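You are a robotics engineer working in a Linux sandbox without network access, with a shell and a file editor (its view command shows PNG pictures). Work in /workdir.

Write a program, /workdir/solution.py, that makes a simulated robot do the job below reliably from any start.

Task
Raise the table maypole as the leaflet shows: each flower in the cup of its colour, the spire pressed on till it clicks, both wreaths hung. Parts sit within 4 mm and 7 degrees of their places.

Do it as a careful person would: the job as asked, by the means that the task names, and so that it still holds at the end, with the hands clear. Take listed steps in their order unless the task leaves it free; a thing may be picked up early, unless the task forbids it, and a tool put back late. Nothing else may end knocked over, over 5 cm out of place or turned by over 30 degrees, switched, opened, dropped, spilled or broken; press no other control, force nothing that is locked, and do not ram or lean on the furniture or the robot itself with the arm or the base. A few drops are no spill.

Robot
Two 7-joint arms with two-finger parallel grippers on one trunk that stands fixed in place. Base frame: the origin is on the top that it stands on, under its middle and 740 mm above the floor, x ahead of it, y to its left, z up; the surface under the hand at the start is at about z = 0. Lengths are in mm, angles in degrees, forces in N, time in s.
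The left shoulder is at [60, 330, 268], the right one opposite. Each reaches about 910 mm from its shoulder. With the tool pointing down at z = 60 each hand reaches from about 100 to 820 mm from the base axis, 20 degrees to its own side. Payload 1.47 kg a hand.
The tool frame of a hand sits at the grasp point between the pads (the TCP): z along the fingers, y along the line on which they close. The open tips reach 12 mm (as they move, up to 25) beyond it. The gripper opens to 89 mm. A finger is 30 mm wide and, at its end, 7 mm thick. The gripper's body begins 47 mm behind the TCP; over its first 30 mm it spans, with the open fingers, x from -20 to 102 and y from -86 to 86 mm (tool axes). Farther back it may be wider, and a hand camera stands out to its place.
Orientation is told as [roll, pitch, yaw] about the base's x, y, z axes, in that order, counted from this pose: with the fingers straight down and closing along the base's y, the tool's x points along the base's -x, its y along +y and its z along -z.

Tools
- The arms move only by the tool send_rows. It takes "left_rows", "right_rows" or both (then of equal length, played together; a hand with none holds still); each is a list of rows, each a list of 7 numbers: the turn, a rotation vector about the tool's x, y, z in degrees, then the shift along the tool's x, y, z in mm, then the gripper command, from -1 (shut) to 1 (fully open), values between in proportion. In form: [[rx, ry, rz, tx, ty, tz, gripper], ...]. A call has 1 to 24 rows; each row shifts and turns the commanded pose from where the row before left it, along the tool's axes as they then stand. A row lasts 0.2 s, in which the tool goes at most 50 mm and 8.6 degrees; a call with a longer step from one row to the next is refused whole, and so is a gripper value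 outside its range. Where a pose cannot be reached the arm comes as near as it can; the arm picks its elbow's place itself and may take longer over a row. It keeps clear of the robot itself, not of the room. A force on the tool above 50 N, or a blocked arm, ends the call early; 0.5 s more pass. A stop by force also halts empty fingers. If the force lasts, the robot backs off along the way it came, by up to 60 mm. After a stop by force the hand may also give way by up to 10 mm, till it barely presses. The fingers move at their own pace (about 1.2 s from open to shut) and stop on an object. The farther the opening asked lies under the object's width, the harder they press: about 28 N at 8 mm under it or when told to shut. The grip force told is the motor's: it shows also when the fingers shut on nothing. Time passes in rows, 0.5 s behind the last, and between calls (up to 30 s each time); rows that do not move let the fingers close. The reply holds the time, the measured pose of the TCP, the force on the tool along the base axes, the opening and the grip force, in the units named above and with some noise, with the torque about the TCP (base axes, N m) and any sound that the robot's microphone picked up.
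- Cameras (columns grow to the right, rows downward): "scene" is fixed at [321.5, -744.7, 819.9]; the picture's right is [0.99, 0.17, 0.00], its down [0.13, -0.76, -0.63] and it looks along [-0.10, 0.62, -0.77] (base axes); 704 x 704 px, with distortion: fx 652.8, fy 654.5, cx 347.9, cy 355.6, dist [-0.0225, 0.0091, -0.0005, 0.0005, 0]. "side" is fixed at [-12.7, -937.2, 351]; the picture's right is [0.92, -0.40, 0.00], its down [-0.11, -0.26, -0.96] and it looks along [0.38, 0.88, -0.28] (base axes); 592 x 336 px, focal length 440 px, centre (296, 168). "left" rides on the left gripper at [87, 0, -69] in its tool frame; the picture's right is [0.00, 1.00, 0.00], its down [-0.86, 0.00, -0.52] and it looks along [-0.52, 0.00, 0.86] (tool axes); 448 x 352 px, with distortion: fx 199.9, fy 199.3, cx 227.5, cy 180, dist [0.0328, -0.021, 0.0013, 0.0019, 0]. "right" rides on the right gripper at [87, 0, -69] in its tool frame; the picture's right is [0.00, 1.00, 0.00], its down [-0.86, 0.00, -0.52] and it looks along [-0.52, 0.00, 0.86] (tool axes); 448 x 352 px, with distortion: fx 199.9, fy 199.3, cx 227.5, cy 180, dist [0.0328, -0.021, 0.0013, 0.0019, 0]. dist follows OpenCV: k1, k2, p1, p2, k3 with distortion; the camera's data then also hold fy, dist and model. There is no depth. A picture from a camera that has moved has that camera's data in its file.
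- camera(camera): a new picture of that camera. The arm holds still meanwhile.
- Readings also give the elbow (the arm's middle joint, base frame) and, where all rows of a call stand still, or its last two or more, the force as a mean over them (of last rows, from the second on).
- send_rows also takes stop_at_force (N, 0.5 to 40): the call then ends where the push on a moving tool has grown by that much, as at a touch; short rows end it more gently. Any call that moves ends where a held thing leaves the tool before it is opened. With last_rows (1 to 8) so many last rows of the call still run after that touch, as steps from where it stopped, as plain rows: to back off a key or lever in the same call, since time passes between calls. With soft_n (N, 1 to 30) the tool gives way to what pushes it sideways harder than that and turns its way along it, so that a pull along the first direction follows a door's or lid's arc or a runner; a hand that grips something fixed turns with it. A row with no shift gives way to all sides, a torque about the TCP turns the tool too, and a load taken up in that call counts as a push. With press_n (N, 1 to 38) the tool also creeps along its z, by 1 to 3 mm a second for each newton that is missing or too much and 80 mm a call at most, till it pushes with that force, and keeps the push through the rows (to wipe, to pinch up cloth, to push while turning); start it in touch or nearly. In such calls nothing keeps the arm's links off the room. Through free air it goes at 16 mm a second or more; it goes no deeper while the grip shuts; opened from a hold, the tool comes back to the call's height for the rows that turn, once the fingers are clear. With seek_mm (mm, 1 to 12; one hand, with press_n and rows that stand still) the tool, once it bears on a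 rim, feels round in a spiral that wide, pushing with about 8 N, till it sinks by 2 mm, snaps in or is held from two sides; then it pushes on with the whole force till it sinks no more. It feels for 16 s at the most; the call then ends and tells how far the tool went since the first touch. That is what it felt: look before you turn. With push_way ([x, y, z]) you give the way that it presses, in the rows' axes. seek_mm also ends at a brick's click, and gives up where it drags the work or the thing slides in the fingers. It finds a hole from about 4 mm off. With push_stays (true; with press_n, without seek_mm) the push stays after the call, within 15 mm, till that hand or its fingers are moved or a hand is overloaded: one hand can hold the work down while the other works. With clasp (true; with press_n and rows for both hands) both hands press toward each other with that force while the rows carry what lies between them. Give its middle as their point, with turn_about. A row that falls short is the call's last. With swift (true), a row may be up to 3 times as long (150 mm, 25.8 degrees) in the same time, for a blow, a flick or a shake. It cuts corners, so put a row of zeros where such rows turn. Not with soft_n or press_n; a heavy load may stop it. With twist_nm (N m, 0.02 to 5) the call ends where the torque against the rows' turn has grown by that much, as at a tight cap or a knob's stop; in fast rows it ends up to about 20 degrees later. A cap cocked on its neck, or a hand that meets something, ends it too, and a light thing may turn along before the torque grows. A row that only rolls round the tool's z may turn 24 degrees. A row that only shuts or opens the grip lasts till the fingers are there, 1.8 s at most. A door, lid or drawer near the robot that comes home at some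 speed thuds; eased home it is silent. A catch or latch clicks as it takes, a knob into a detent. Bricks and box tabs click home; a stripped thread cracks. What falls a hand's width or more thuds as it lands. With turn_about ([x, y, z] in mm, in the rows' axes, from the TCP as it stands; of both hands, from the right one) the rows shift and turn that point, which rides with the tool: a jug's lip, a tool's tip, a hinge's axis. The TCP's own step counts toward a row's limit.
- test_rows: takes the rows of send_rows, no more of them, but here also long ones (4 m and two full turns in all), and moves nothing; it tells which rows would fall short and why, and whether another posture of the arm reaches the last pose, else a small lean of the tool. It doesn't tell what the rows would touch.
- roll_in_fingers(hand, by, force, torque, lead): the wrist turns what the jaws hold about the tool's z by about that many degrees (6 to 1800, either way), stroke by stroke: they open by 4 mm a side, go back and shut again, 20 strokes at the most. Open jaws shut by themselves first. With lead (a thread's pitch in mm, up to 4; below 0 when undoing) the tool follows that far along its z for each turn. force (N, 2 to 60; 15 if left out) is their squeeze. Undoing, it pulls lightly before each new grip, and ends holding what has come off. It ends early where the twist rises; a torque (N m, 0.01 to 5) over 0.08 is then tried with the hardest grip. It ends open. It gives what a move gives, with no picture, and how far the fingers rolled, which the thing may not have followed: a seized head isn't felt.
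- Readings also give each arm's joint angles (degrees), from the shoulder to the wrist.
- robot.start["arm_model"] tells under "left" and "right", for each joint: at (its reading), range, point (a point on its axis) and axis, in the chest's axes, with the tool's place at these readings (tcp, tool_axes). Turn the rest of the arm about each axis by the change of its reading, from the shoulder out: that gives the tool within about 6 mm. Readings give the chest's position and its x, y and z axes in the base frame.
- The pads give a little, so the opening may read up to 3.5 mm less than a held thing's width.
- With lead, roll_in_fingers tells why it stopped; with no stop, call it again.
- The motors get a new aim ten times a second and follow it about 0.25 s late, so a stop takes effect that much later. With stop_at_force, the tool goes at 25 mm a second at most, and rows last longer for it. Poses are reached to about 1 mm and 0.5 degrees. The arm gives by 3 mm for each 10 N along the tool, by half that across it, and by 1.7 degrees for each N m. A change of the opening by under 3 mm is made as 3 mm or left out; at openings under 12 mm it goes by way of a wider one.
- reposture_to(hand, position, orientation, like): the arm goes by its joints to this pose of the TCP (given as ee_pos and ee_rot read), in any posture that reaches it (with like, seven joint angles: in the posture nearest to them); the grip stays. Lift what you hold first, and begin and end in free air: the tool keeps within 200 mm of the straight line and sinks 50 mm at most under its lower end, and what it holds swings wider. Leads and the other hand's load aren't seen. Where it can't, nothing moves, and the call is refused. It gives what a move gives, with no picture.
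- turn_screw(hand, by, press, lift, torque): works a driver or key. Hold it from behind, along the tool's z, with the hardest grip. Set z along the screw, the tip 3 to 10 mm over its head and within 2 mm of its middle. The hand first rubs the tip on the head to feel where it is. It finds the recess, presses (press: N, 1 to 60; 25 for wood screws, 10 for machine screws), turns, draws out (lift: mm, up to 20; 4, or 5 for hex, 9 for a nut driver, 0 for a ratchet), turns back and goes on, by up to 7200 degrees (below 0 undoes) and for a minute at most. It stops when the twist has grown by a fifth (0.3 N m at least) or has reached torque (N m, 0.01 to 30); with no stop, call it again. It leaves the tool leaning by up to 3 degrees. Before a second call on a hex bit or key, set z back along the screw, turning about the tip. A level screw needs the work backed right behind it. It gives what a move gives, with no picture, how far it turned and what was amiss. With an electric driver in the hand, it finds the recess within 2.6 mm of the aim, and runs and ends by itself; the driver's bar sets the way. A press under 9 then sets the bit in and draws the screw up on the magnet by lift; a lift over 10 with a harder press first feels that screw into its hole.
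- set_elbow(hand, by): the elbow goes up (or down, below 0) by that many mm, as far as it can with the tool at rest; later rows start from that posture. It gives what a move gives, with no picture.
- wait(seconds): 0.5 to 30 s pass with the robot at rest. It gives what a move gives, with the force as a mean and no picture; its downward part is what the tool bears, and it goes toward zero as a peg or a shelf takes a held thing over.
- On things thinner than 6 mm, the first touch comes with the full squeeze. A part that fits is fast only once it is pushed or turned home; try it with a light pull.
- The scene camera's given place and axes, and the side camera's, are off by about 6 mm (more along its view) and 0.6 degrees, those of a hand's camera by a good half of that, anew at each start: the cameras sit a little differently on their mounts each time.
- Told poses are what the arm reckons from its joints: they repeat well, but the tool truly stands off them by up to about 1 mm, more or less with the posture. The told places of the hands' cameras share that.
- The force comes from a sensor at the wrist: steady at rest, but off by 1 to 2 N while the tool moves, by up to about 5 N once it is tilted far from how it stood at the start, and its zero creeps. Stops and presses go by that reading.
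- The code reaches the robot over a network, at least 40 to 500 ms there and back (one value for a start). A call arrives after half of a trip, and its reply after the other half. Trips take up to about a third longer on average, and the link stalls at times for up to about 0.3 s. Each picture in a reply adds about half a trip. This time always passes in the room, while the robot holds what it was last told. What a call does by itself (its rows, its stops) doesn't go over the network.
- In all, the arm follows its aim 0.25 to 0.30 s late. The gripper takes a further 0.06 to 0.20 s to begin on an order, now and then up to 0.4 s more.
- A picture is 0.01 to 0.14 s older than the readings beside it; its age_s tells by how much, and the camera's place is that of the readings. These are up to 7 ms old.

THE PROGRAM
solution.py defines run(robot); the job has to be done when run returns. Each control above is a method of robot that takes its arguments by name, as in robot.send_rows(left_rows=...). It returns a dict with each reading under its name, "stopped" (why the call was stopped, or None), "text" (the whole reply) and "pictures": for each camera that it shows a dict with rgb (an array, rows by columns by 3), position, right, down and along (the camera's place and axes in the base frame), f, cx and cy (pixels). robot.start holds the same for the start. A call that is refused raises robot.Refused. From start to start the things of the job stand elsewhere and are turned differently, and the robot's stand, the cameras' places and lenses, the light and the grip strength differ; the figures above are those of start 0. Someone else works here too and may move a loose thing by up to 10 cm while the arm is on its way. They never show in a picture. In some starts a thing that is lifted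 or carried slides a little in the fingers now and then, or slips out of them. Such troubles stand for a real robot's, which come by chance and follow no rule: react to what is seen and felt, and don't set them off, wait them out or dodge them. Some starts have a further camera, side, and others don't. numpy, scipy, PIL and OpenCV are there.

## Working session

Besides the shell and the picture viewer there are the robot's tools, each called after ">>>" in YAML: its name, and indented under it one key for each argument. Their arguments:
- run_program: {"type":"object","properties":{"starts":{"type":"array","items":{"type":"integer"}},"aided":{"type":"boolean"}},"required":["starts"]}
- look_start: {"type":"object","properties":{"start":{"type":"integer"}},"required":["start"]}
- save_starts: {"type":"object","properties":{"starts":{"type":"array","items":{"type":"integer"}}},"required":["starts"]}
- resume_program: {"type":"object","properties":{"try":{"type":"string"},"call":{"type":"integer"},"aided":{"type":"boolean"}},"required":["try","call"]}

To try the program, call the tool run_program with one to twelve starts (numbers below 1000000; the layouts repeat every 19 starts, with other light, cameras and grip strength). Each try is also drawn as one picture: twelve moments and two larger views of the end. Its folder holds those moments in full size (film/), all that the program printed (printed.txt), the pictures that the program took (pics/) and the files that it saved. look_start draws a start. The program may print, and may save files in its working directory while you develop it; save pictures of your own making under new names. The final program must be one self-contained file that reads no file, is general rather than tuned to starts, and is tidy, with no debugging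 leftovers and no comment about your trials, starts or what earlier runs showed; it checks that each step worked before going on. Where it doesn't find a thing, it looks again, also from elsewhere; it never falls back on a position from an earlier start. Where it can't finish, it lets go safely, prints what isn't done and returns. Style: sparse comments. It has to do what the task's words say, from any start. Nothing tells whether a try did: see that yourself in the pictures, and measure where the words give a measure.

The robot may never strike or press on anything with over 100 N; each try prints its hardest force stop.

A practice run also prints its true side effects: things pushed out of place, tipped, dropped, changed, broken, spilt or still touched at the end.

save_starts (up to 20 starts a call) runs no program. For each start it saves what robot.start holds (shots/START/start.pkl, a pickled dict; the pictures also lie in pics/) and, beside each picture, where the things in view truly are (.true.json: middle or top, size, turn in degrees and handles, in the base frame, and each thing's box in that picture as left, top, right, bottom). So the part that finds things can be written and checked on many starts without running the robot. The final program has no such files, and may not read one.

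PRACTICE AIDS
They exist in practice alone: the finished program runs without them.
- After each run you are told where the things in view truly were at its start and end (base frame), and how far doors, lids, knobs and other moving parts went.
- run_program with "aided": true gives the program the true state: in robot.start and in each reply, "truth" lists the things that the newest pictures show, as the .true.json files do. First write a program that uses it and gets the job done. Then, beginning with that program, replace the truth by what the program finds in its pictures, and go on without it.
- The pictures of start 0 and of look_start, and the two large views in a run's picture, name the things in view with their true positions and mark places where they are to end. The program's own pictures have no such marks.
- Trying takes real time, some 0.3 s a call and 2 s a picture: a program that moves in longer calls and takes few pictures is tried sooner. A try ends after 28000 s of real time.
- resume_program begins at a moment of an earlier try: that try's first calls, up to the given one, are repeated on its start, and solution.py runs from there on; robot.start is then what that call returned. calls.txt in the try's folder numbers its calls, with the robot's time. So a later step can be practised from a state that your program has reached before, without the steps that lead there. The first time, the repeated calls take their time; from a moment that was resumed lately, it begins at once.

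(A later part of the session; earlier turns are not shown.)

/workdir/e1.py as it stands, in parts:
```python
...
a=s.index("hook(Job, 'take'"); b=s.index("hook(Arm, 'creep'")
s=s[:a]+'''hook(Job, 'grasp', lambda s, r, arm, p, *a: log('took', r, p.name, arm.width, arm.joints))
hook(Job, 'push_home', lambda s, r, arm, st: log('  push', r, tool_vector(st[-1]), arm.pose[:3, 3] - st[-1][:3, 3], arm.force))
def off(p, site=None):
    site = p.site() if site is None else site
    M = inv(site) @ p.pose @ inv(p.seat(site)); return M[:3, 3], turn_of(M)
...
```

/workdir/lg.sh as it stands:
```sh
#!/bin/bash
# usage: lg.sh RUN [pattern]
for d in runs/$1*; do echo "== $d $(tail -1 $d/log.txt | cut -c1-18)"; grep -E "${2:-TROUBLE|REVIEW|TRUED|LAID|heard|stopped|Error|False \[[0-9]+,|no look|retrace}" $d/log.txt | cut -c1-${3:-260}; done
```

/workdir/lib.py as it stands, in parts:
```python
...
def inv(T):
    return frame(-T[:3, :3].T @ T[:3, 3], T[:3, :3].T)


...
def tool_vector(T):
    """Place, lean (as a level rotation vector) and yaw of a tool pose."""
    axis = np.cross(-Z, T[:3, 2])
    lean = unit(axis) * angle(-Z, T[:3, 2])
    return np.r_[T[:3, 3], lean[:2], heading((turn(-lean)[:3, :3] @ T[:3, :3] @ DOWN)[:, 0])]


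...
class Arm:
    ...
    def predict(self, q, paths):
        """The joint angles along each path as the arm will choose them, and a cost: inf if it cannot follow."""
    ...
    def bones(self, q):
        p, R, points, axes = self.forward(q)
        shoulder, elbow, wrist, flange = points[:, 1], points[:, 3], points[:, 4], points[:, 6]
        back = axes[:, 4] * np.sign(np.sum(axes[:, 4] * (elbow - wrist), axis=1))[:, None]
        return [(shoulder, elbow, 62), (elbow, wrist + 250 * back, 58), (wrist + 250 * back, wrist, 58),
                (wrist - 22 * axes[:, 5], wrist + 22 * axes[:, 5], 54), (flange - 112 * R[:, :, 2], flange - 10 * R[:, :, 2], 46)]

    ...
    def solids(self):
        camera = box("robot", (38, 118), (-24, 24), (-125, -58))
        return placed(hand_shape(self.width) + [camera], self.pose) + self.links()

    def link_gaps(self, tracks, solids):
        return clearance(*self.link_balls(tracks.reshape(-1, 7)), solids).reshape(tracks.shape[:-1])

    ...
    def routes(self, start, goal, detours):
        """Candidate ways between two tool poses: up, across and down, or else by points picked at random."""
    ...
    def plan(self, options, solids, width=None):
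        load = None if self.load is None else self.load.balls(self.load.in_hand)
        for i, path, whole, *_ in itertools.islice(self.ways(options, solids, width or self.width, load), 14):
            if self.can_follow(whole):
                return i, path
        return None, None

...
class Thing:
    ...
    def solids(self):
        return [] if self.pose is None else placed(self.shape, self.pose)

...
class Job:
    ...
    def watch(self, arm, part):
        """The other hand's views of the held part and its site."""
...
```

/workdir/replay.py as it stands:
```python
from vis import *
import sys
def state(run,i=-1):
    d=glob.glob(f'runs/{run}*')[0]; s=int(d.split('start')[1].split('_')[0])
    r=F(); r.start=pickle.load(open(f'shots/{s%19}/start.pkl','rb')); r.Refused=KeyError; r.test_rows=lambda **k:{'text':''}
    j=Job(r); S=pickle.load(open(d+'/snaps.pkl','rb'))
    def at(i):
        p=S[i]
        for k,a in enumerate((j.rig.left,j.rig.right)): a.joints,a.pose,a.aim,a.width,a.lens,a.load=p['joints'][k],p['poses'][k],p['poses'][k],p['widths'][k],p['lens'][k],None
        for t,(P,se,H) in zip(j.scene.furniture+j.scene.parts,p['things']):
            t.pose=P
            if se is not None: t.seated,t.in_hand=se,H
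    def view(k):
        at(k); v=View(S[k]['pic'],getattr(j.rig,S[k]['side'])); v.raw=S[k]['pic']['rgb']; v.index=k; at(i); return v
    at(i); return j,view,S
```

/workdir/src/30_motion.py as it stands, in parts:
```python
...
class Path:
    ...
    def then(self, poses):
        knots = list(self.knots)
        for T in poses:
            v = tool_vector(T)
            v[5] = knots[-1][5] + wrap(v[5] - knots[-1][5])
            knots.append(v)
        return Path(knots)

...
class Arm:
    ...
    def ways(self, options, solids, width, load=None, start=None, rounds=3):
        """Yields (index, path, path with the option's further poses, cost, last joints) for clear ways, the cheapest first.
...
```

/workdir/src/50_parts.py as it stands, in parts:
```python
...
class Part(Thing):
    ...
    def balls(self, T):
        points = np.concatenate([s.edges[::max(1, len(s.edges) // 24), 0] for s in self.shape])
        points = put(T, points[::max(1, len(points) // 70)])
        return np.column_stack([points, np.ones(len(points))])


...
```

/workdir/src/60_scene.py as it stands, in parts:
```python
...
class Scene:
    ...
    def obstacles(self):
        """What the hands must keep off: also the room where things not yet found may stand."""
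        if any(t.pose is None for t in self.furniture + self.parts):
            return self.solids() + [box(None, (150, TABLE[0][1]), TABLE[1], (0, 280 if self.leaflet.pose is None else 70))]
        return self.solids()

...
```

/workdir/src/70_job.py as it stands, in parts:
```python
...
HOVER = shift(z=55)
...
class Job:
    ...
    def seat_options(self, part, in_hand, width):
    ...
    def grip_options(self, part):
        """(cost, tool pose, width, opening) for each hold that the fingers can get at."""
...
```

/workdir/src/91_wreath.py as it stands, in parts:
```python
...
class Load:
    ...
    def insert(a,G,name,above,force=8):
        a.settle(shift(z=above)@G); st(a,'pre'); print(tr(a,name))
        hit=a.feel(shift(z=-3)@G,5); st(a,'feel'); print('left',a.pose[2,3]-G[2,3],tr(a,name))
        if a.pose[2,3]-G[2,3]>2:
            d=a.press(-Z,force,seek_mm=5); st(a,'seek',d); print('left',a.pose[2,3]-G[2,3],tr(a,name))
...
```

```bash
cd /workdir; ./lg.sh 018; grep -nE "TROUBLE" -B7 runs/018_start4/log.txt | cut -c1-200; grep -E "wreath|grip" runs/018_start4/log.txt | tail -8 | cut -c1-200; grep -E "push" runs/018_start*/log.txt | cut -c18-150
```

```text
== runs/018_start4 
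  131   33 #87    heard thud
  140   33 #93 TROUBLE in grasp the fingers missed the white flower
  154   34 #106 REVIEW []
  632   65 #432    no look left 52 [278.9 -10.2  64.3]
  632   66 #432    no look left 52 [278.9 -10.2  64.3]
  694   68 #477    no look left 54 [279.6  -9.2  65. ]
  694   69 #477    no look left 54 [279.6  -9.2  65. ]
  755   71 #521    no look left 53 [279.5  -9.1  64.6]
  755   72 #521    no look left 53 [279.5  -9.1  64.6]
  861   79 #598    no look left 44 [282.1  -1.7 231. ]
  957   89 #666    heard snap
  986   93 #687 REVIEW [('whi', 0.6, 0.7), ('blu', 1.0, 0.9), ('yel', 0.9, 0.7), ('red', 0.5, 1.8), ('pur', 0.5, 2.2), ('ora', 0.3, 1.6), ('pin', 1.0, 1.2), ('mas', 0.9, 2.3), ('cro', 1.6, 0.3), ('spi', 2.3, 2.0)]
 1034  103 #725    no look left 21 [ 398.2 -273.6   38.3]
 1042  104 #726 TROUBLE in retrace the left arm fell short
 1056  107 #738 REVIEW [('whi', 0.7, 0.5), ('blu', 0.8, 1.1), ('yel', 0.5, 0.6), ('red', 1.2, 1.5), ('pur', 0.9, 1.5), ('ora', 0.4, 0.7), ('pin', 0.6, 0.8), ('mas', 0.5, 1.4), ('cro', 1.2, 0.4), ('spi', 1.6, 0.4)]
TypeError: 'NoneType' object is not subscriptable
== runs/018_start7   939  126 #781   
  648   80 #548    heard snap
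  792  103 #663 REVIEW [('whi', 0.8, 1.0), ('blu', 1.3, 0.9), ('yel', 0.8, 1.1), ('red', 1.2, 1.4), ('pur', 0.9, 1.0), ('ora', 0.2, 1.9), ('pin', 0.8, 0.3), ('mas', 4.7, 3.5), ('cro', 8.8, 2.6), ('spi', 11.4, 2.9), ('wre', 5.9, 1.3), ('wre', 8.2, 0.2)]
  824  106 #687 TRUED crossbar
  836  110 #700 REVIEW [('whi', 0.7, 1.1), ('blu', 1.0, 1.5), ('yel', 0.2, 2.0), ('red', 1.0, 1.6), ('pur', 0.9, 0.7), ('ora', 0.6, 1.7), ('pin', 0.3, 1.1), ('mas', 3.2, 1.3), ('cro', 1.9, 0.2), ('spi', 6.6, 9.7), ('wre', 1.4, 0.7), ('wre', 1.6, 0.4)]
  871  114 #727 TRUED crossbar
  883  118 #740 REVIEW [('whi', 0.5, 0.3), ('blu', 1.0, 1.3), ('yel', 0.4, 1.0), ('red', 1.1, 1.6), ('pur', 0.8, 0.8), ('ora', 0.7, 0.9), ('pin', 0.3, 1.1), ('mas', 3.4, 2.7), ('cro', 1.6, 0.4), ('spi', 1.3, 0.1), ('wre', 1.5, 0.9), ('wre', 1.6, 1.0)]
  913  121 #764 TRUED crossbar
  925  125 #777 REVIEW [('whi', 0.8, 0.5), ('blu', 1.1, 1.4), ('yel', 0.6, 1.3), ('red', 1.2, 1.3), ('pur', 0.9, 1.1), ('ora', 0.9, 1.1), ('pin', 0.7, 1.9), ('mas', 3.3, 3.8), ('cro', 1.4, 0.3), ('spi', 0.7, 0.1), ('wre', 1.7, 1.0), ('wre', 0.9, 1.1)]
14-   84   24 #70 find purple flower True [16, 17, 18, 19] 0.52 0.77 purple flower@[326. 161.  33.] err[ 1.4 -0.2  0.7] tilt 0.0/0 yaw 145/-95.0
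15-   84   28 #70 find orange flower True [16, 17, 18, 19] 0.42 0.69 orange flower@[498. 225.  31.] err[ 1.7 -1.9 -0.6] tilt 0.2/0 yaw 37/-82.0
16-   84   30 #70 find pink flower True [16, 17, 18, 19] 0.39 0.68 pink flower@[168. 383.  23.] err[ 1.9  1.2 -0.4] tilt 1.3/0 yaw 125/124.0
17-  119   32 #81 find white flower True [20, 21, 22] 0.62 0.94 white flower@[407. 376.  33.] err[0.3 0.1 0.6] tilt 0.3/0 yaw -94/146.0
18-  119   33 #83 grip left (array([407.2, 376. ,  61.6,   0.2,  -0.3, 116. ]), array([ 0. , -0. , 22.8]))
19-  131   33 #87    heard thud
20-  135   33 #90    creep False [-0.  -0.  -0.5]
21:  140   33 #93 TROUBLE in grasp the fingers missed the white flower
--
247- 1015   95 #701 find wreath True [116, 117, 118] 0.59 0.80 wreath@[ 398. -274.   38.] err[ 1.2 -0.6  1.3] tilt 90.3/90 yaw -89/-90.0
248- 1015   98 #701 grip right None
249- 1022  101 #703 grip right None
250- 1022  101 #703 took False wreath 88.9 [ -21.4  -23.5   -5.4  124.5   -2.3   78.5 -135.7]
251- 1034  103 #725    no look left 21 [ 398.2 -273.6   38.3]
252- 1034  103 #725 find wreath True [119, 120] 0.46 0.75 wreath@[ 397. -273.   38.] err[-0.4  0.2  0.8] tilt 87.3/90 yaw -87/-90.0
253- 1034  104 #725 grip left None
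254: 1042  104 #726 TROUBLE in retrace the left arm fell short
 1079  114 #752 took False wreath 88.9 [ -26.   -23.    -1.7  124.2   -0.7   78.8 -137.3]
 1095  116 #761 find wreath True [128, 129, 130] 0.58 0.77 wreath@[ 398. -384.   38.] err[-0.3 -0.9  1.1] tilt 90.4/90 yaw -90/-90.0
 1095  116 #761 grip left None
 1104  117 #764 grip left None
 1104  117 #764 took False wreath 88.9 [  -4.4  -24.5  -19.   124.2   -7.9   79.2 -130.4]
 1115  118 #773 find wreath True [131, 132, 133] 0.58 0.73 wreath@[ 399. -384.   37.] err[ 0.9 -0.8  0.4] tilt 89.9/90 yaw -89/-90.0
    plan = self.plan_grip(arm, part, onward)
  File "solution.py", line 1495, in plan_grip
og.txt:  203   38 #138   push True [224.3 -35.3  72.3  20.    0.2  90.7] [-0.2  0.1  0.6] [ 0.2 -0.2  0.4]
og.txt:  268   41 #182   push True [261.9 -65.1  73.   -0.    0.  -29.5] [ 0.4 -0.3  0. ] [0.  0.1 0.4]
og.txt:  344   45 #232   push True [ 317.1  -53.5   70.6  -20.3   34.4 -149.6] [0.  0.6 0.4] [-0.1  0.   1.4]
og.txt:  394   49 #268   push True [ 335.4  -13.    72.5   -0.1   -0.  -149.4] [0.5 0.2 0.4] [-0.2 -0.4  0.4]
og.txt:  445   52 #304   push True [316.7  33.2  72.8  -0.    0.   90.6] [0.3 0.  0.5] [-0.2  0.1  0.4]
og.txt:  498   56 #340   push True [274.7  43.8  70.9  19.6  34.8 150.7] [ 0.5 -0.3  0.1] [-0.2 -0.1  1. ]
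og.txt:  579   61 #398   push True [219.4  31.8  71.2 -17.4 -12.6 -59.1] [-0.6  0.1  0.4] [-2.   1.1  3.4]
og.txt:  691   67 #474   push False [ 287.2   11.1  152.   -49.6   20.7 -112.9] [-0.   0.3 32.3] [-0.8 -0.6 -0.7]
og.txt:  752   70 #518   push False [ 287.9   11.9  152.7  -49.6   20.9 -112.9] [ 0.3 -0.2 32.1] [-0.6 -0.4 -0.5]
og.txt:  811   73 #558   push True [ 288.2   12.5  152.5  -50.2   21.2 -112.8] [-1.  -1.5 -3. ] [-0.4 -0.5 -0.5]
og.txt:  875   80 #604   push True [ 301.3   32.2  224.3    0.2    0.  -118.4] [ 0.2  0.4 -0.8] [-0.7 -0.3  3.3]
og.txt:  952   88 #662   push True [ 296.6   -9.2  242.4   -5.5   86.1 -175.8] [-0.7 -0.   1.4] [-0.8  0.2  2.7]
og.txt:  128   33 #99   push True [ 412.6 -105.5   72.9    0.     0.    26.6] [0.  0.  0.4] [-0.3  0.2  0.5]
og.txt:  183   37 #147   push True [419.7 -55.8  73.8  -0.    0.   86.6] [-0.5  0.3  0.3] [-0.5  0.   0. ]
og.txt:  227   41 #186   push True [385.2 -19.5  73.4   0.   -0.  146.5] [ 0.1 -0.5  0.1] [-0.5  0.3 -0.2]
og.txt:  293   45 #244   push True [ 331.7  -25.4   72.8    9.   -17.9 -153.4] [-0.6  0.1  0.2] [-0.9 -0.2  0.1]
og.txt:  338   49 #286   push True [307.1 -65.5  73.5  -0.   -0.1 -93.7] [ 0.2 -0.4 -0.3] [-0.7 -0.2 -0.3]
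og.txt:  383   53 #331   push True [ 322.8 -112.4   73.4   -0.     0.   -93.3] [-0.2  0.1 -0.3] [-0.6 -0.2  0. ]
og.txt:  433   58 #373   push True [ 376.1 -128.6   70.7  -18.    35.7 -153.2] [-0.3 -0.1  0.2] [0. 0. 0.]
og.txt:  502   64 #427   push True [ 373.1  -54.6  124.3  -48.7   26.  -118.2] [ 0.4  0.3 -0.3] [-0.4  1.5 -0.2]
og.txt:  573   71 #484   push True [ 343.8 -117.3  224.     1.     1.    56.4] [ 1.  -0.1 -0.7] [0.  0.1 0.7]
og.txt:  644   80 #544   push True [380.1 -60.8 242.8 -41.2  58.2  31.7] [-0.5 -0.7  2.3] [ 1.2 -0.3  1.3]
og.txt:  704   87 #592   push True [ 299.2 -168.4  160.7   17.1  -11.1 -124.2] [-0.4 -1.3 -0.8] [-0.7 -0.8  0.7]
og.txt:  767   97 #639   push True [ 423.3   18.8  167.5  -21.4   12.2 -122.3] [-0.1  0.1  0.5] [-0.2  0.9 -0.3]
```

View /workdir/runs/018_start7/film.png

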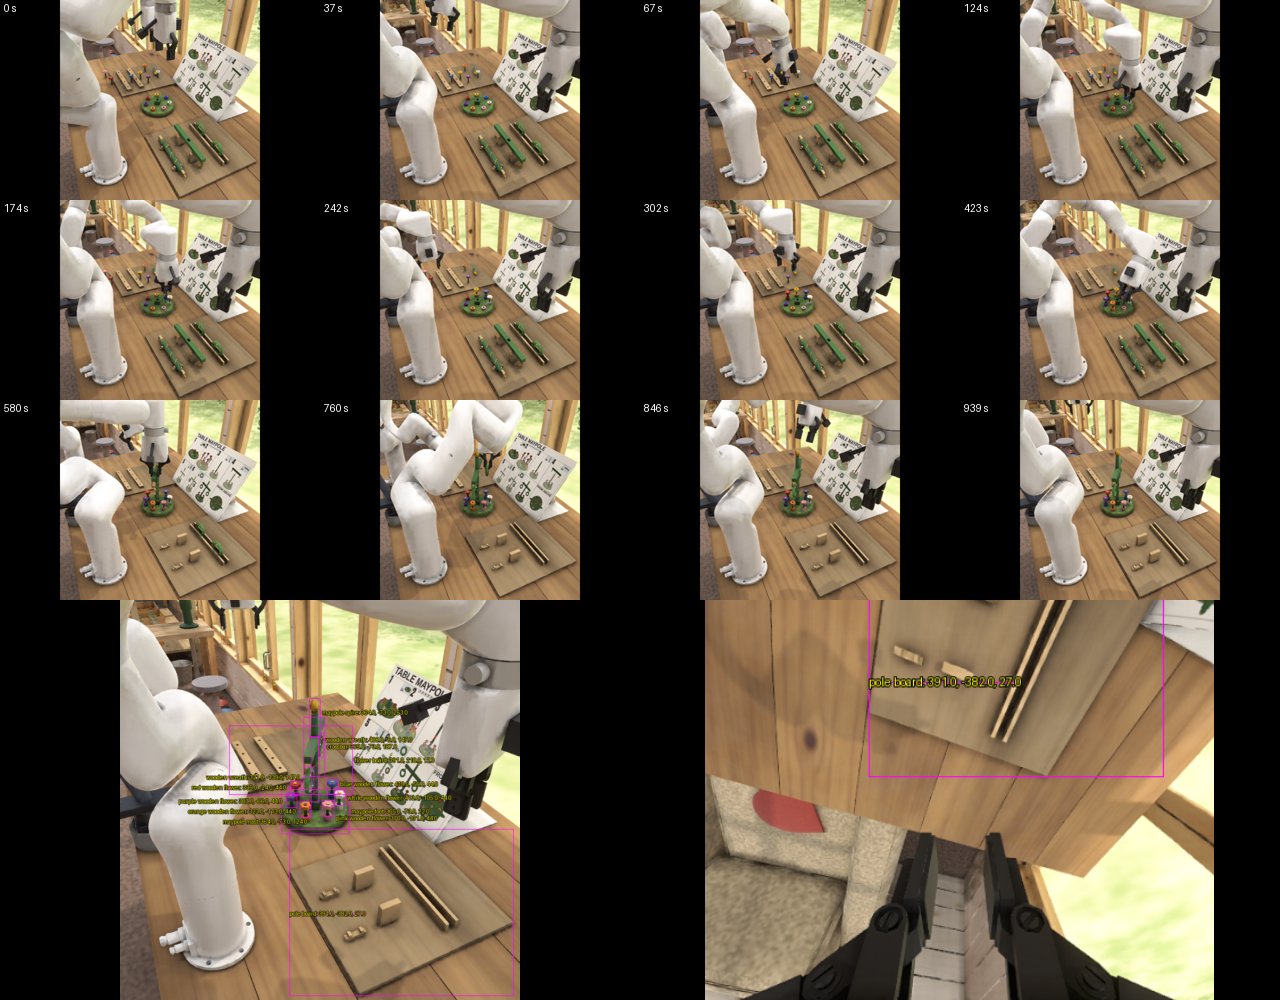

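```bash
cd /workdir && ls -l --time-style=full-iso runs/018_start*/{solution.py,film.png} | cut -c30-; sed -n 22,26p runs/018_start4/log.txt | cut -c1-200; awk '$1>=590 && $1<=880' runs/018_start4/log.txt | grep -v creep | cut -c1-190
```

```text
452 1970-01-01 00:00:00.000000000 +0000 runs/018_start4/film.png
184 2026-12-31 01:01:50.093044413 +0000 runs/018_start4/solution.py
093 1970-01-01 00:00:00.000000000 +0000 runs/018_start7/film.png
184 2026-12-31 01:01:55.347053712 +0000 runs/018_start7/solution.py
  154   34 #106   refit [24, 25, 26, 27] 0.75/1559 foot@[278.  -9.  22.] err[ 0.1 -0.1 -0.1] tilt 0.0/0 yaw -119/-119.0 [0.8 0.1]
  154   34 #106 REVIEW []
  164   36 #115 find blue flower True [28, 29, 30] 0.56 0.94 blue flower@[237. 241.  32.] err[ 0.3 -0.3  0.4] tilt 0.6/0 yaw -30/-90.0
  164   36 #115 find white flower True [28, 29, 30] 0.52 0.79 white flower@[406. 317.  18.] err[ 1.  -0.9 -0.3] tilt 74.5/76 yaw -95/171.0
  164   37 #117 grip left (array([239.5, 237.3,  60.6,  17.3,  10.6, 120. ]), array([ 3.9,  0. , 22.1]))
  597   61 #408    reposture left
  606   63 #417 find mast True [80, 81, 82] 0.54 0.78 mast@[ 238. -332.   24.] err[-0.2  0.  -0.8] tilt 90.1/90 yaw -1/-180.0
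  606   64 #421 grip right (array([ 237.9, -358. ,   44.9,   35.1,    0.1,  -89.8]), array([15.5,  0. , 36.2]))
  623   64 #428 took True mast 16.0 [ -14.7  -17.1  -25.6  171.3   25.8   50.4 -149.3]
  632   65 #432    no look left 52 [278.9 -10.2  64.3]
  632   66 #432    no look left 52 [278.9 -10.2  64.3]
  632   67 #433   regain [-1.1  0.5  3.7] 1.2737596472156527
  632   67 #433   refit [84] 0.71/170 foot@[280.  -9.  22.] err[ 1.8 -0.1 -0.1] tilt 0.0/0 yaw -119/-119.0 [1.4 0.2]
  632   67 #433   refit [84] 0.74/114 mast@[279. -12. 158.] err[ 0.3 -2.  -1.9] tilt 0.9/0 yaw 61/-118.0 [0. 0.]
  632   67 #433   miss True [ 4.4  1.  34.2] [ 0.  -0.9  0. ]
  691   67 #474   push False [ 287.2   11.1  152.   -49.6   20.7 -112.9] [-0.   0.3 32.3] [-0.8 -0.6 -0.7]
  694   68 #477    no look left 54 [279.6  -9.2  65. ]
  694   69 #477    no look left 54 [279.6  -9.2  65. ]
  694   70 #478   regain [0.3 0.4 1. ] 0.23018370997969922
  694   70 #478   refit [85] 0.70/191 foot@[280.  -9.  22.] err[ 2.   0.  -0.1] tilt 0.0/0 yaw -120/-119.0 [0.2 0.2]
  694   70 #478   refit [85] 0.73/114 mast@[279. -10. 159.] err[ 0.4 -2.6 -3.6] tilt 0.3/1 yaw 61/-119.0 [0. 0.]
  694   70 #478   miss True [ 0.3  0.1 35.6] [0.2 0.3 0.1]
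  752   70 #518   push False [ 287.9   11.9  152.7  -49.6   20.9 -112.9] [ 0.3 -0.2 32.1] [-0.6 -0.4 -0.5]
  755   71 #521    no look left 53 [279.5  -9.1  64.6]
  755   72 #521    no look left 53 [279.5  -9.1  64.6]
  755   73 #522   regain [ 0.6 -0.2 -0.7] 0.6927114921437129
  755   73 #522   refit [86] 0.71/194 foot@[280.  -9.  22.] err[ 1.8  0.1 -0.2] tilt 0.0/0 yaw -120/-119.0 [0.2 0.1]
  755   73 #522   refit [86] 0.77/113 mast@[280.  -9. 160.] err[-0.4 -3.2 -3.5] tilt 0.9/1 yaw 60/-119.0 [0. 0.]
  755   73 #522   miss True [-0.9 -0.9 35.7] [-0.5  0.8 -0.3]
  811   73 #558   push True [ 288.2   12.5  152.5  -50.2   21.2 -112.8] [-1.  -1.5 -3. ] [-0.4 -0.5 -0.5]
  811   73 #560   refit [88, 87] 0.65/195 foot@[279.  -9.  22.] err[ 1.5 -0.3 -0.3] tilt 0.0/0 yaw -120/-119.0 [0.6 0. ]
  811   73 #560   refit [88, 87] 0.68/82 mast@[279. -11. 121.] err[-0. -3. -3.] tilt 0.8/1 yaw 61/-119.0 [1.1 0.4]
  811   73 #560   miss True [ 3.1  0.7 -2.7] [ 0.1 -0.8  0.4]
  817   73 #565   refit [89, 90] 0.70/251 foot@[279.  -9.  22.] err[ 1.4  0.1 -0.4] tilt 0.0/0 yaw -120/-119.0 [0.4 0.1]
  817   73 #565   refit [89, 90] 0.75/152 mast@[279. -10. 122.] err[ 0.8 -1.5 -1.9] tilt 1.2/0 yaw 61/-119.0 [0.7 0.6]
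  817   73 #565 DONE mast [ 3.6  1.  -1.5] [ 0.4 -1.1  0.3]
  831   75 #575 find crossbar True [91, 92, 93] 0.71 0.94 crossbar@[ 308. -329.   44.] err[ 1.1 -0.5 -1.2] tilt 0.4/0 yaw -90/-90.0
  831   77 #584 grip right (array([ 308.2, -281.6,   82.5,    0.2,    0.3,  -89.8]), array([-48. ,   2.7,  28.1]))
  851   77 #592 took True crossbar 17.9 [  4.7 -28.8   7.8 170.3   5.9  38.9 -83.2]
  861   79 #598    no look left 44 [282.1  -1.7 231. ]
  861   80 #599   regain [0.3 0.7 0.2] 0.6888747960629735
  861   80 #599   refit [96, 95] 0.76/405 foot@[279.  -8.  22.] err[ 1.2  0.8 -0.4] tilt 0.0/0 yaw -119/-119.0 [0.7 0.2]
  861   80 #599   refit [96, 95] 0.53/171 mast@[280.  -9. 122.] err[ 2.3  0.5 -2.2] tilt 1.0/0 yaw 61/-119.0 [5.6 1.8]
  861   80 #599   refit [96, 95] 0.82/273 crossbar@[279.  -9. 224.] err[ 0.8  0.3 -0.1] tilt 0.7/1 yaw -120/-119.0 [0.3 0.3]
  861   80 #599   miss True [-1.1 -1.  38.1] [ 0.4 -1.5 -1. ]
  875   80 #604   push True [ 301.3   32.2  224.3    0.2    0.  -118.4] [ 0.2  0.4 -0.8] [-0.7 -0.3  3.3]
  875   81 #606   refit [98, 97] 0.77/395 foot@[279.  -8.  22.] err[ 1.2  0.6 -0.4] tilt 0.0/0 yaw -119/-119.0 [0.2 0. ]
  875   81 #606   refit [98, 97] 0.53/149 mast@[280.  -8. 122.] err[ 2.2  0.5 -1. ] tilt 0.8/0 yaw 61/-119.0 [0.8 0.4]
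  875   81 #606   refit [98, 97] 0.78/244 crossbar@[280.  -9. 186.] err[ 1.8 -0.3 -1.2] tilt 0.4/0 yaw -118/-118.0 [0.4 0.1]
  875   81 #606   miss True [ 0.  -0.1 -0.2] [ 0.3 -0.4  0.6]
```

```bash
cd /workdir && cat > t17.py <<'E'
from replay import *
j,view,S=state('018_start4',84)
sc=j.scene; L,R=j.rig.left,j.rig.right
print(R.joints,L.joints,tool_vector(R.pose))
R.load=sc.mast; sc.mast.width=16
import lib
def travel(self,options,solids):
    t=time.time(); i,p=self.plan(options,solids); print('travel',len(options),i,round(time.time()-t,1)); 
    if options:
        found=[(i,p) for i,(_,g,_) in enumerate(options) for p in self.routes(self.aim,g,0)]
        tr,c=self.predict(self.joints,[p for _,p in found]); ok=np.isfinite(c)
        print('  feasible',ok.sum(),'of',len(c),'link gaps',np.sort(self.link_gaps(tr[ok][:,-1:],solids+R.solids()).ravel())[::-1][:8] if ok.any() else '')
    return None
Arm.travel=travel; Arm.open_wide=lambda *a:None
j.watch(R)
print([ (np.round(a[0]),np.round(b[0])) for a,b,r in R.bones(R.joints[None])])
E
python t17.py; python - <<'E'
import sys; sys.path.insert(0,'/workdir')
from PIL import Image
import glob
f=sorted(glob.glob('/workdir/runs/018_start4/film/*')); print(f)
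E
```

```text
[ 27.3  48.6  50.6  76.6 -25.4 125.3  14.4] [ -23.9  -22.8   -3.4  124.2   -1.2   78.5 -136.8] [ 286.9     8.5   185.8   -50.39   21.03 -112.8 ]
travel 16 None 0.3
  feasible 75 of 192 link gaps [25.   25.   23.85 20.   14.97 11.75  6.    1.71]
travel 36 None 0.4
  feasible 111 of 432 link gaps [ 13.01   9.9    6.15   3.43  -1.01 -37.73 -38.41 -39.33]
travel 0 None 0.0
travel 16 None 0.3
  feasible 75 of 192 link gaps [25.   25.   23.85 20.   14.97 11.75  6.    1.71]
travel 36 None 0.4
  feasible 111 of 432 link gaps [ 13.01   9.9    6.15   3.43  -1.01 -37.73 -38.41 -39.33]
travel 0 None 0.0
[(array([  60., -330.,  268.]), array([ 256., -183.,  437.])), (array([ 256., -183.,  437.]), array([322., -86., 466.])), (array([322., -86., 466.]), array([365., 147., 389.])), (array([386., 142., 385.]), array([344., 153., 393.])), (array([369., 205., 338.]), array([337., 128., 279.]))]
['/workdir/runs/018_start4/film/00_0s.png', '/workdir/runs/018_start4/film/01_33s.png', '/workdir/runs/018_start4/film/02_70s.png', '/workdir/runs/018_start4/film/03_126s.png', '/workdir/runs/018_start4/film/04_179s.png', '/workdir/runs/018_start4/film/05_252s.png', '/workdir/runs/018_start4/film/06_394s.png', '/workdir/runs/018_start4/film/07_544s.png', '/workdir/runs/018_start4/film/08_708s.png', '/workdir/runs/018_start4/film/09_829s.png', '/workdir/runs/018_start4/film/10_971s.png', '/workdir/runs/018_start4/film/11_1115s.png']
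```

```bash
cd /workdir && cat > t18.py <<'E'
from replay import *
j,view,S=state('018_start4',118)
sc=j.scene; L,R=j.rig.left,j.rig.right
w=sc.wreaths[0]; print(w.pose)
G=j.grip_options(w); print(len(G))
for c,T,wd,op in G:
    H=inv(T)@w.pose; o=j.seat_options(w,H,wd)
    print(round(c),tool_vector(T),len(o))
    for oo in sorted(o,key=lambda o:o[0])[:3]: print('     ',round(oo[0]),tool_vector(oo[1]))
    for i,path,whole,cost,q in itertools.islice(R.ways([(c,HOVER@T,[T,HOVER@T])],sc.obstacles(),op),2):
        found=[(i,p.then(a)) for i,(_,g,a) in enumerate(o) for p in R.routes(HOVER@T,g,0)]
        if not found: continue
        tr,cs=R.predict(q,[p for _,p in found]); ok=np.isfinite(cs)
        print('   way',q,'feasible',ok.sum(),len(cs),np.sort(R.link_gaps(tr[ok][:,-1:],sc.solids(w)).ravel())[::-1][:3] if ok.any() else '', next(R.ways(o,sc.solids(w),wd,w.balls(H),(HOVER@T,q),1),[0]*4)[3])
E
python t18.py
```

```text
[[   0.01   -0.     -1.    396.45]
 [  -1.     -0.     -0.01 -273.74]
 [  -0.      1.     -0.     37.  ]
 [   0.      0.      0.      1.  ]]
8
0 [ 396.61 -299.74   64.      0.     -0.     90.34] 8
      30 [ 306.34  109.45  161.2   -34.84   19.64 -119.41]
      31 [ 305.72  108.35  167.61  -26.13   14.73 -119.41]
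      34 [ 306.4   109.55  154.66  -43.56   24.55 -119.41]
   way [-23.81 -17.6   29.65 152.38  12.49  43.72  85.22] feasible 22 96 [25. 25. 25.] 0
   way [-25.8  -17.95  31.69 152.33  13.5   43.88  84.44] feasible 22 96 [25. 25. 25.] 0
20 [ 396.54 -288.94   71.26  -20.     -0.12   90.34] 8
      30 [ 306.34  109.45  161.2   -34.84   19.64 -119.41]
      31 [ 305.72  108.35  167.61  -26.13   14.73 -119.41]
      34 [ 306.4   109.55  154.66  -43.56   24.55 -119.41]
   way [-24.17 -15.64  41.46 148.38 -11.84  49.5  113.55] feasible 22 96 [25. 25. 25.] 0
   way [-29.08 -17.    46.39 148.47  -9.35  49.16 111.57] feasible 22 96 [25. 25. 25.] 0
0 [ 396.3  -247.74   64.      0.     -0.     90.34] 8
      30 [306.34 109.45 161.2  -34.85  19.64  60.59]
      31 [305.72 108.35 167.61 -26.13  14.73  60.59]
      34 [306.4  109.55 154.66 -43.56  24.55  60.59]
   way [-20.38 -16.56  34.75 150.78  13.58  43.75  92.99] feasible 10 96 [25. 25. 25.] 0
   way [-21.86 -16.85  36.26 150.75  14.32  43.88  92.42] feasible 10 96 [25. 25. 25.] 0
20 [ 396.36 -258.54   71.26   20.      0.12   90.34] 8
      30 [306.34 109.45 161.2  -34.85  19.64  60.59]
      31 [305.72 108.35 167.61 -26.13  14.73  60.59]
      34 [306.4  109.55 154.66 -43.56  24.55  60.59]
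   way [-19.29 -15.82  21.23 151.36  35.1   48.85  66.11] feasible 9 96 [25. 25. 25.] 0
   way [-19.4  -15.83  21.34 151.36  35.14  48.87  66.08] feasible 9 96 [25. 25. 25.] 0
0 [ 396.3  -247.74   64.      0.     -0.    -89.66] 8
      30 [ 306.34  109.45  161.2   -34.85   19.64 -119.41]
      31 [ 305.72  108.35  167.61  -26.13   14.73 -119.41]
      34 [ 306.4   109.55  154.66  -43.56   24.55 -119.41]
   way [ -4.57 -14.5   18.67 151.01   6.75  42.95 -81.76] feasible 22 96 [25. 25. 25.] 0
   way [ -4.96 -14.53  19.06 151.01   6.9   42.96 -81.88] feasible 22 96 [25. 25. 25.] 0
20 [ 396.36 -258.54   71.26   20.      0.12  -89.66] 8
      30 [ 306.34  109.45  161.2   -34.85   19.64 -119.41]
      31 [ 305.72  108.35  167.61  -26.13   14.73 -119.41]
      34 [ 306.4   109.55  154.66  -43.56   24.55 -119.41]
   way [  -5.9   -15.03    7.97  151.8    30.91   46.95 -110.68] feasible 22 96 [25. 25. 25.] 0
   way [  -5.39  -15.02    7.46  151.81   30.76   46.88 -110.56] feasible 23 96 [25. 25. 25.] 0
0 [ 396.61 -299.74   64.      0.     -0.    -89.66] 8
      30 [306.34 109.45 161.2  -34.84  19.64  60.59]
      31 [305.72 108.35 167.61 -26.13  14.73  60.59]
      34 [306.4  109.55 154.66 -43.56  24.55  60.59]
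   way [ -8.32 -15.89  13.8  152.59   5.49  42.99 -89.41] feasible 3 96 [25. 25. 25.] 0
   way [ -8.54 -15.9   14.03 152.59   5.58  43.   -89.48] feasible 4 96 [25. 25. 25.] 0
20 [ 396.54 -288.94   71.26  -20.     -0.12  -89.66] 8
      30 [306.34 109.45 161.2  -34.84  19.64  60.59]
      31 [305.72 108.35 167.61 -26.13  14.73  60.59]
      34 [306.4  109.55 154.66 -43.56  24.55  60.59]
   way [ -7.28 -12.82  24.58 148.07 -18.06  50.75 -61.51] feasible 5 96 [25. 25. 25.] 0
   way [ -8.27 -12.93  25.57 148.09 -17.76  50.68 -61.75] feasible 6 96 [25. 25. 25.] 0
```

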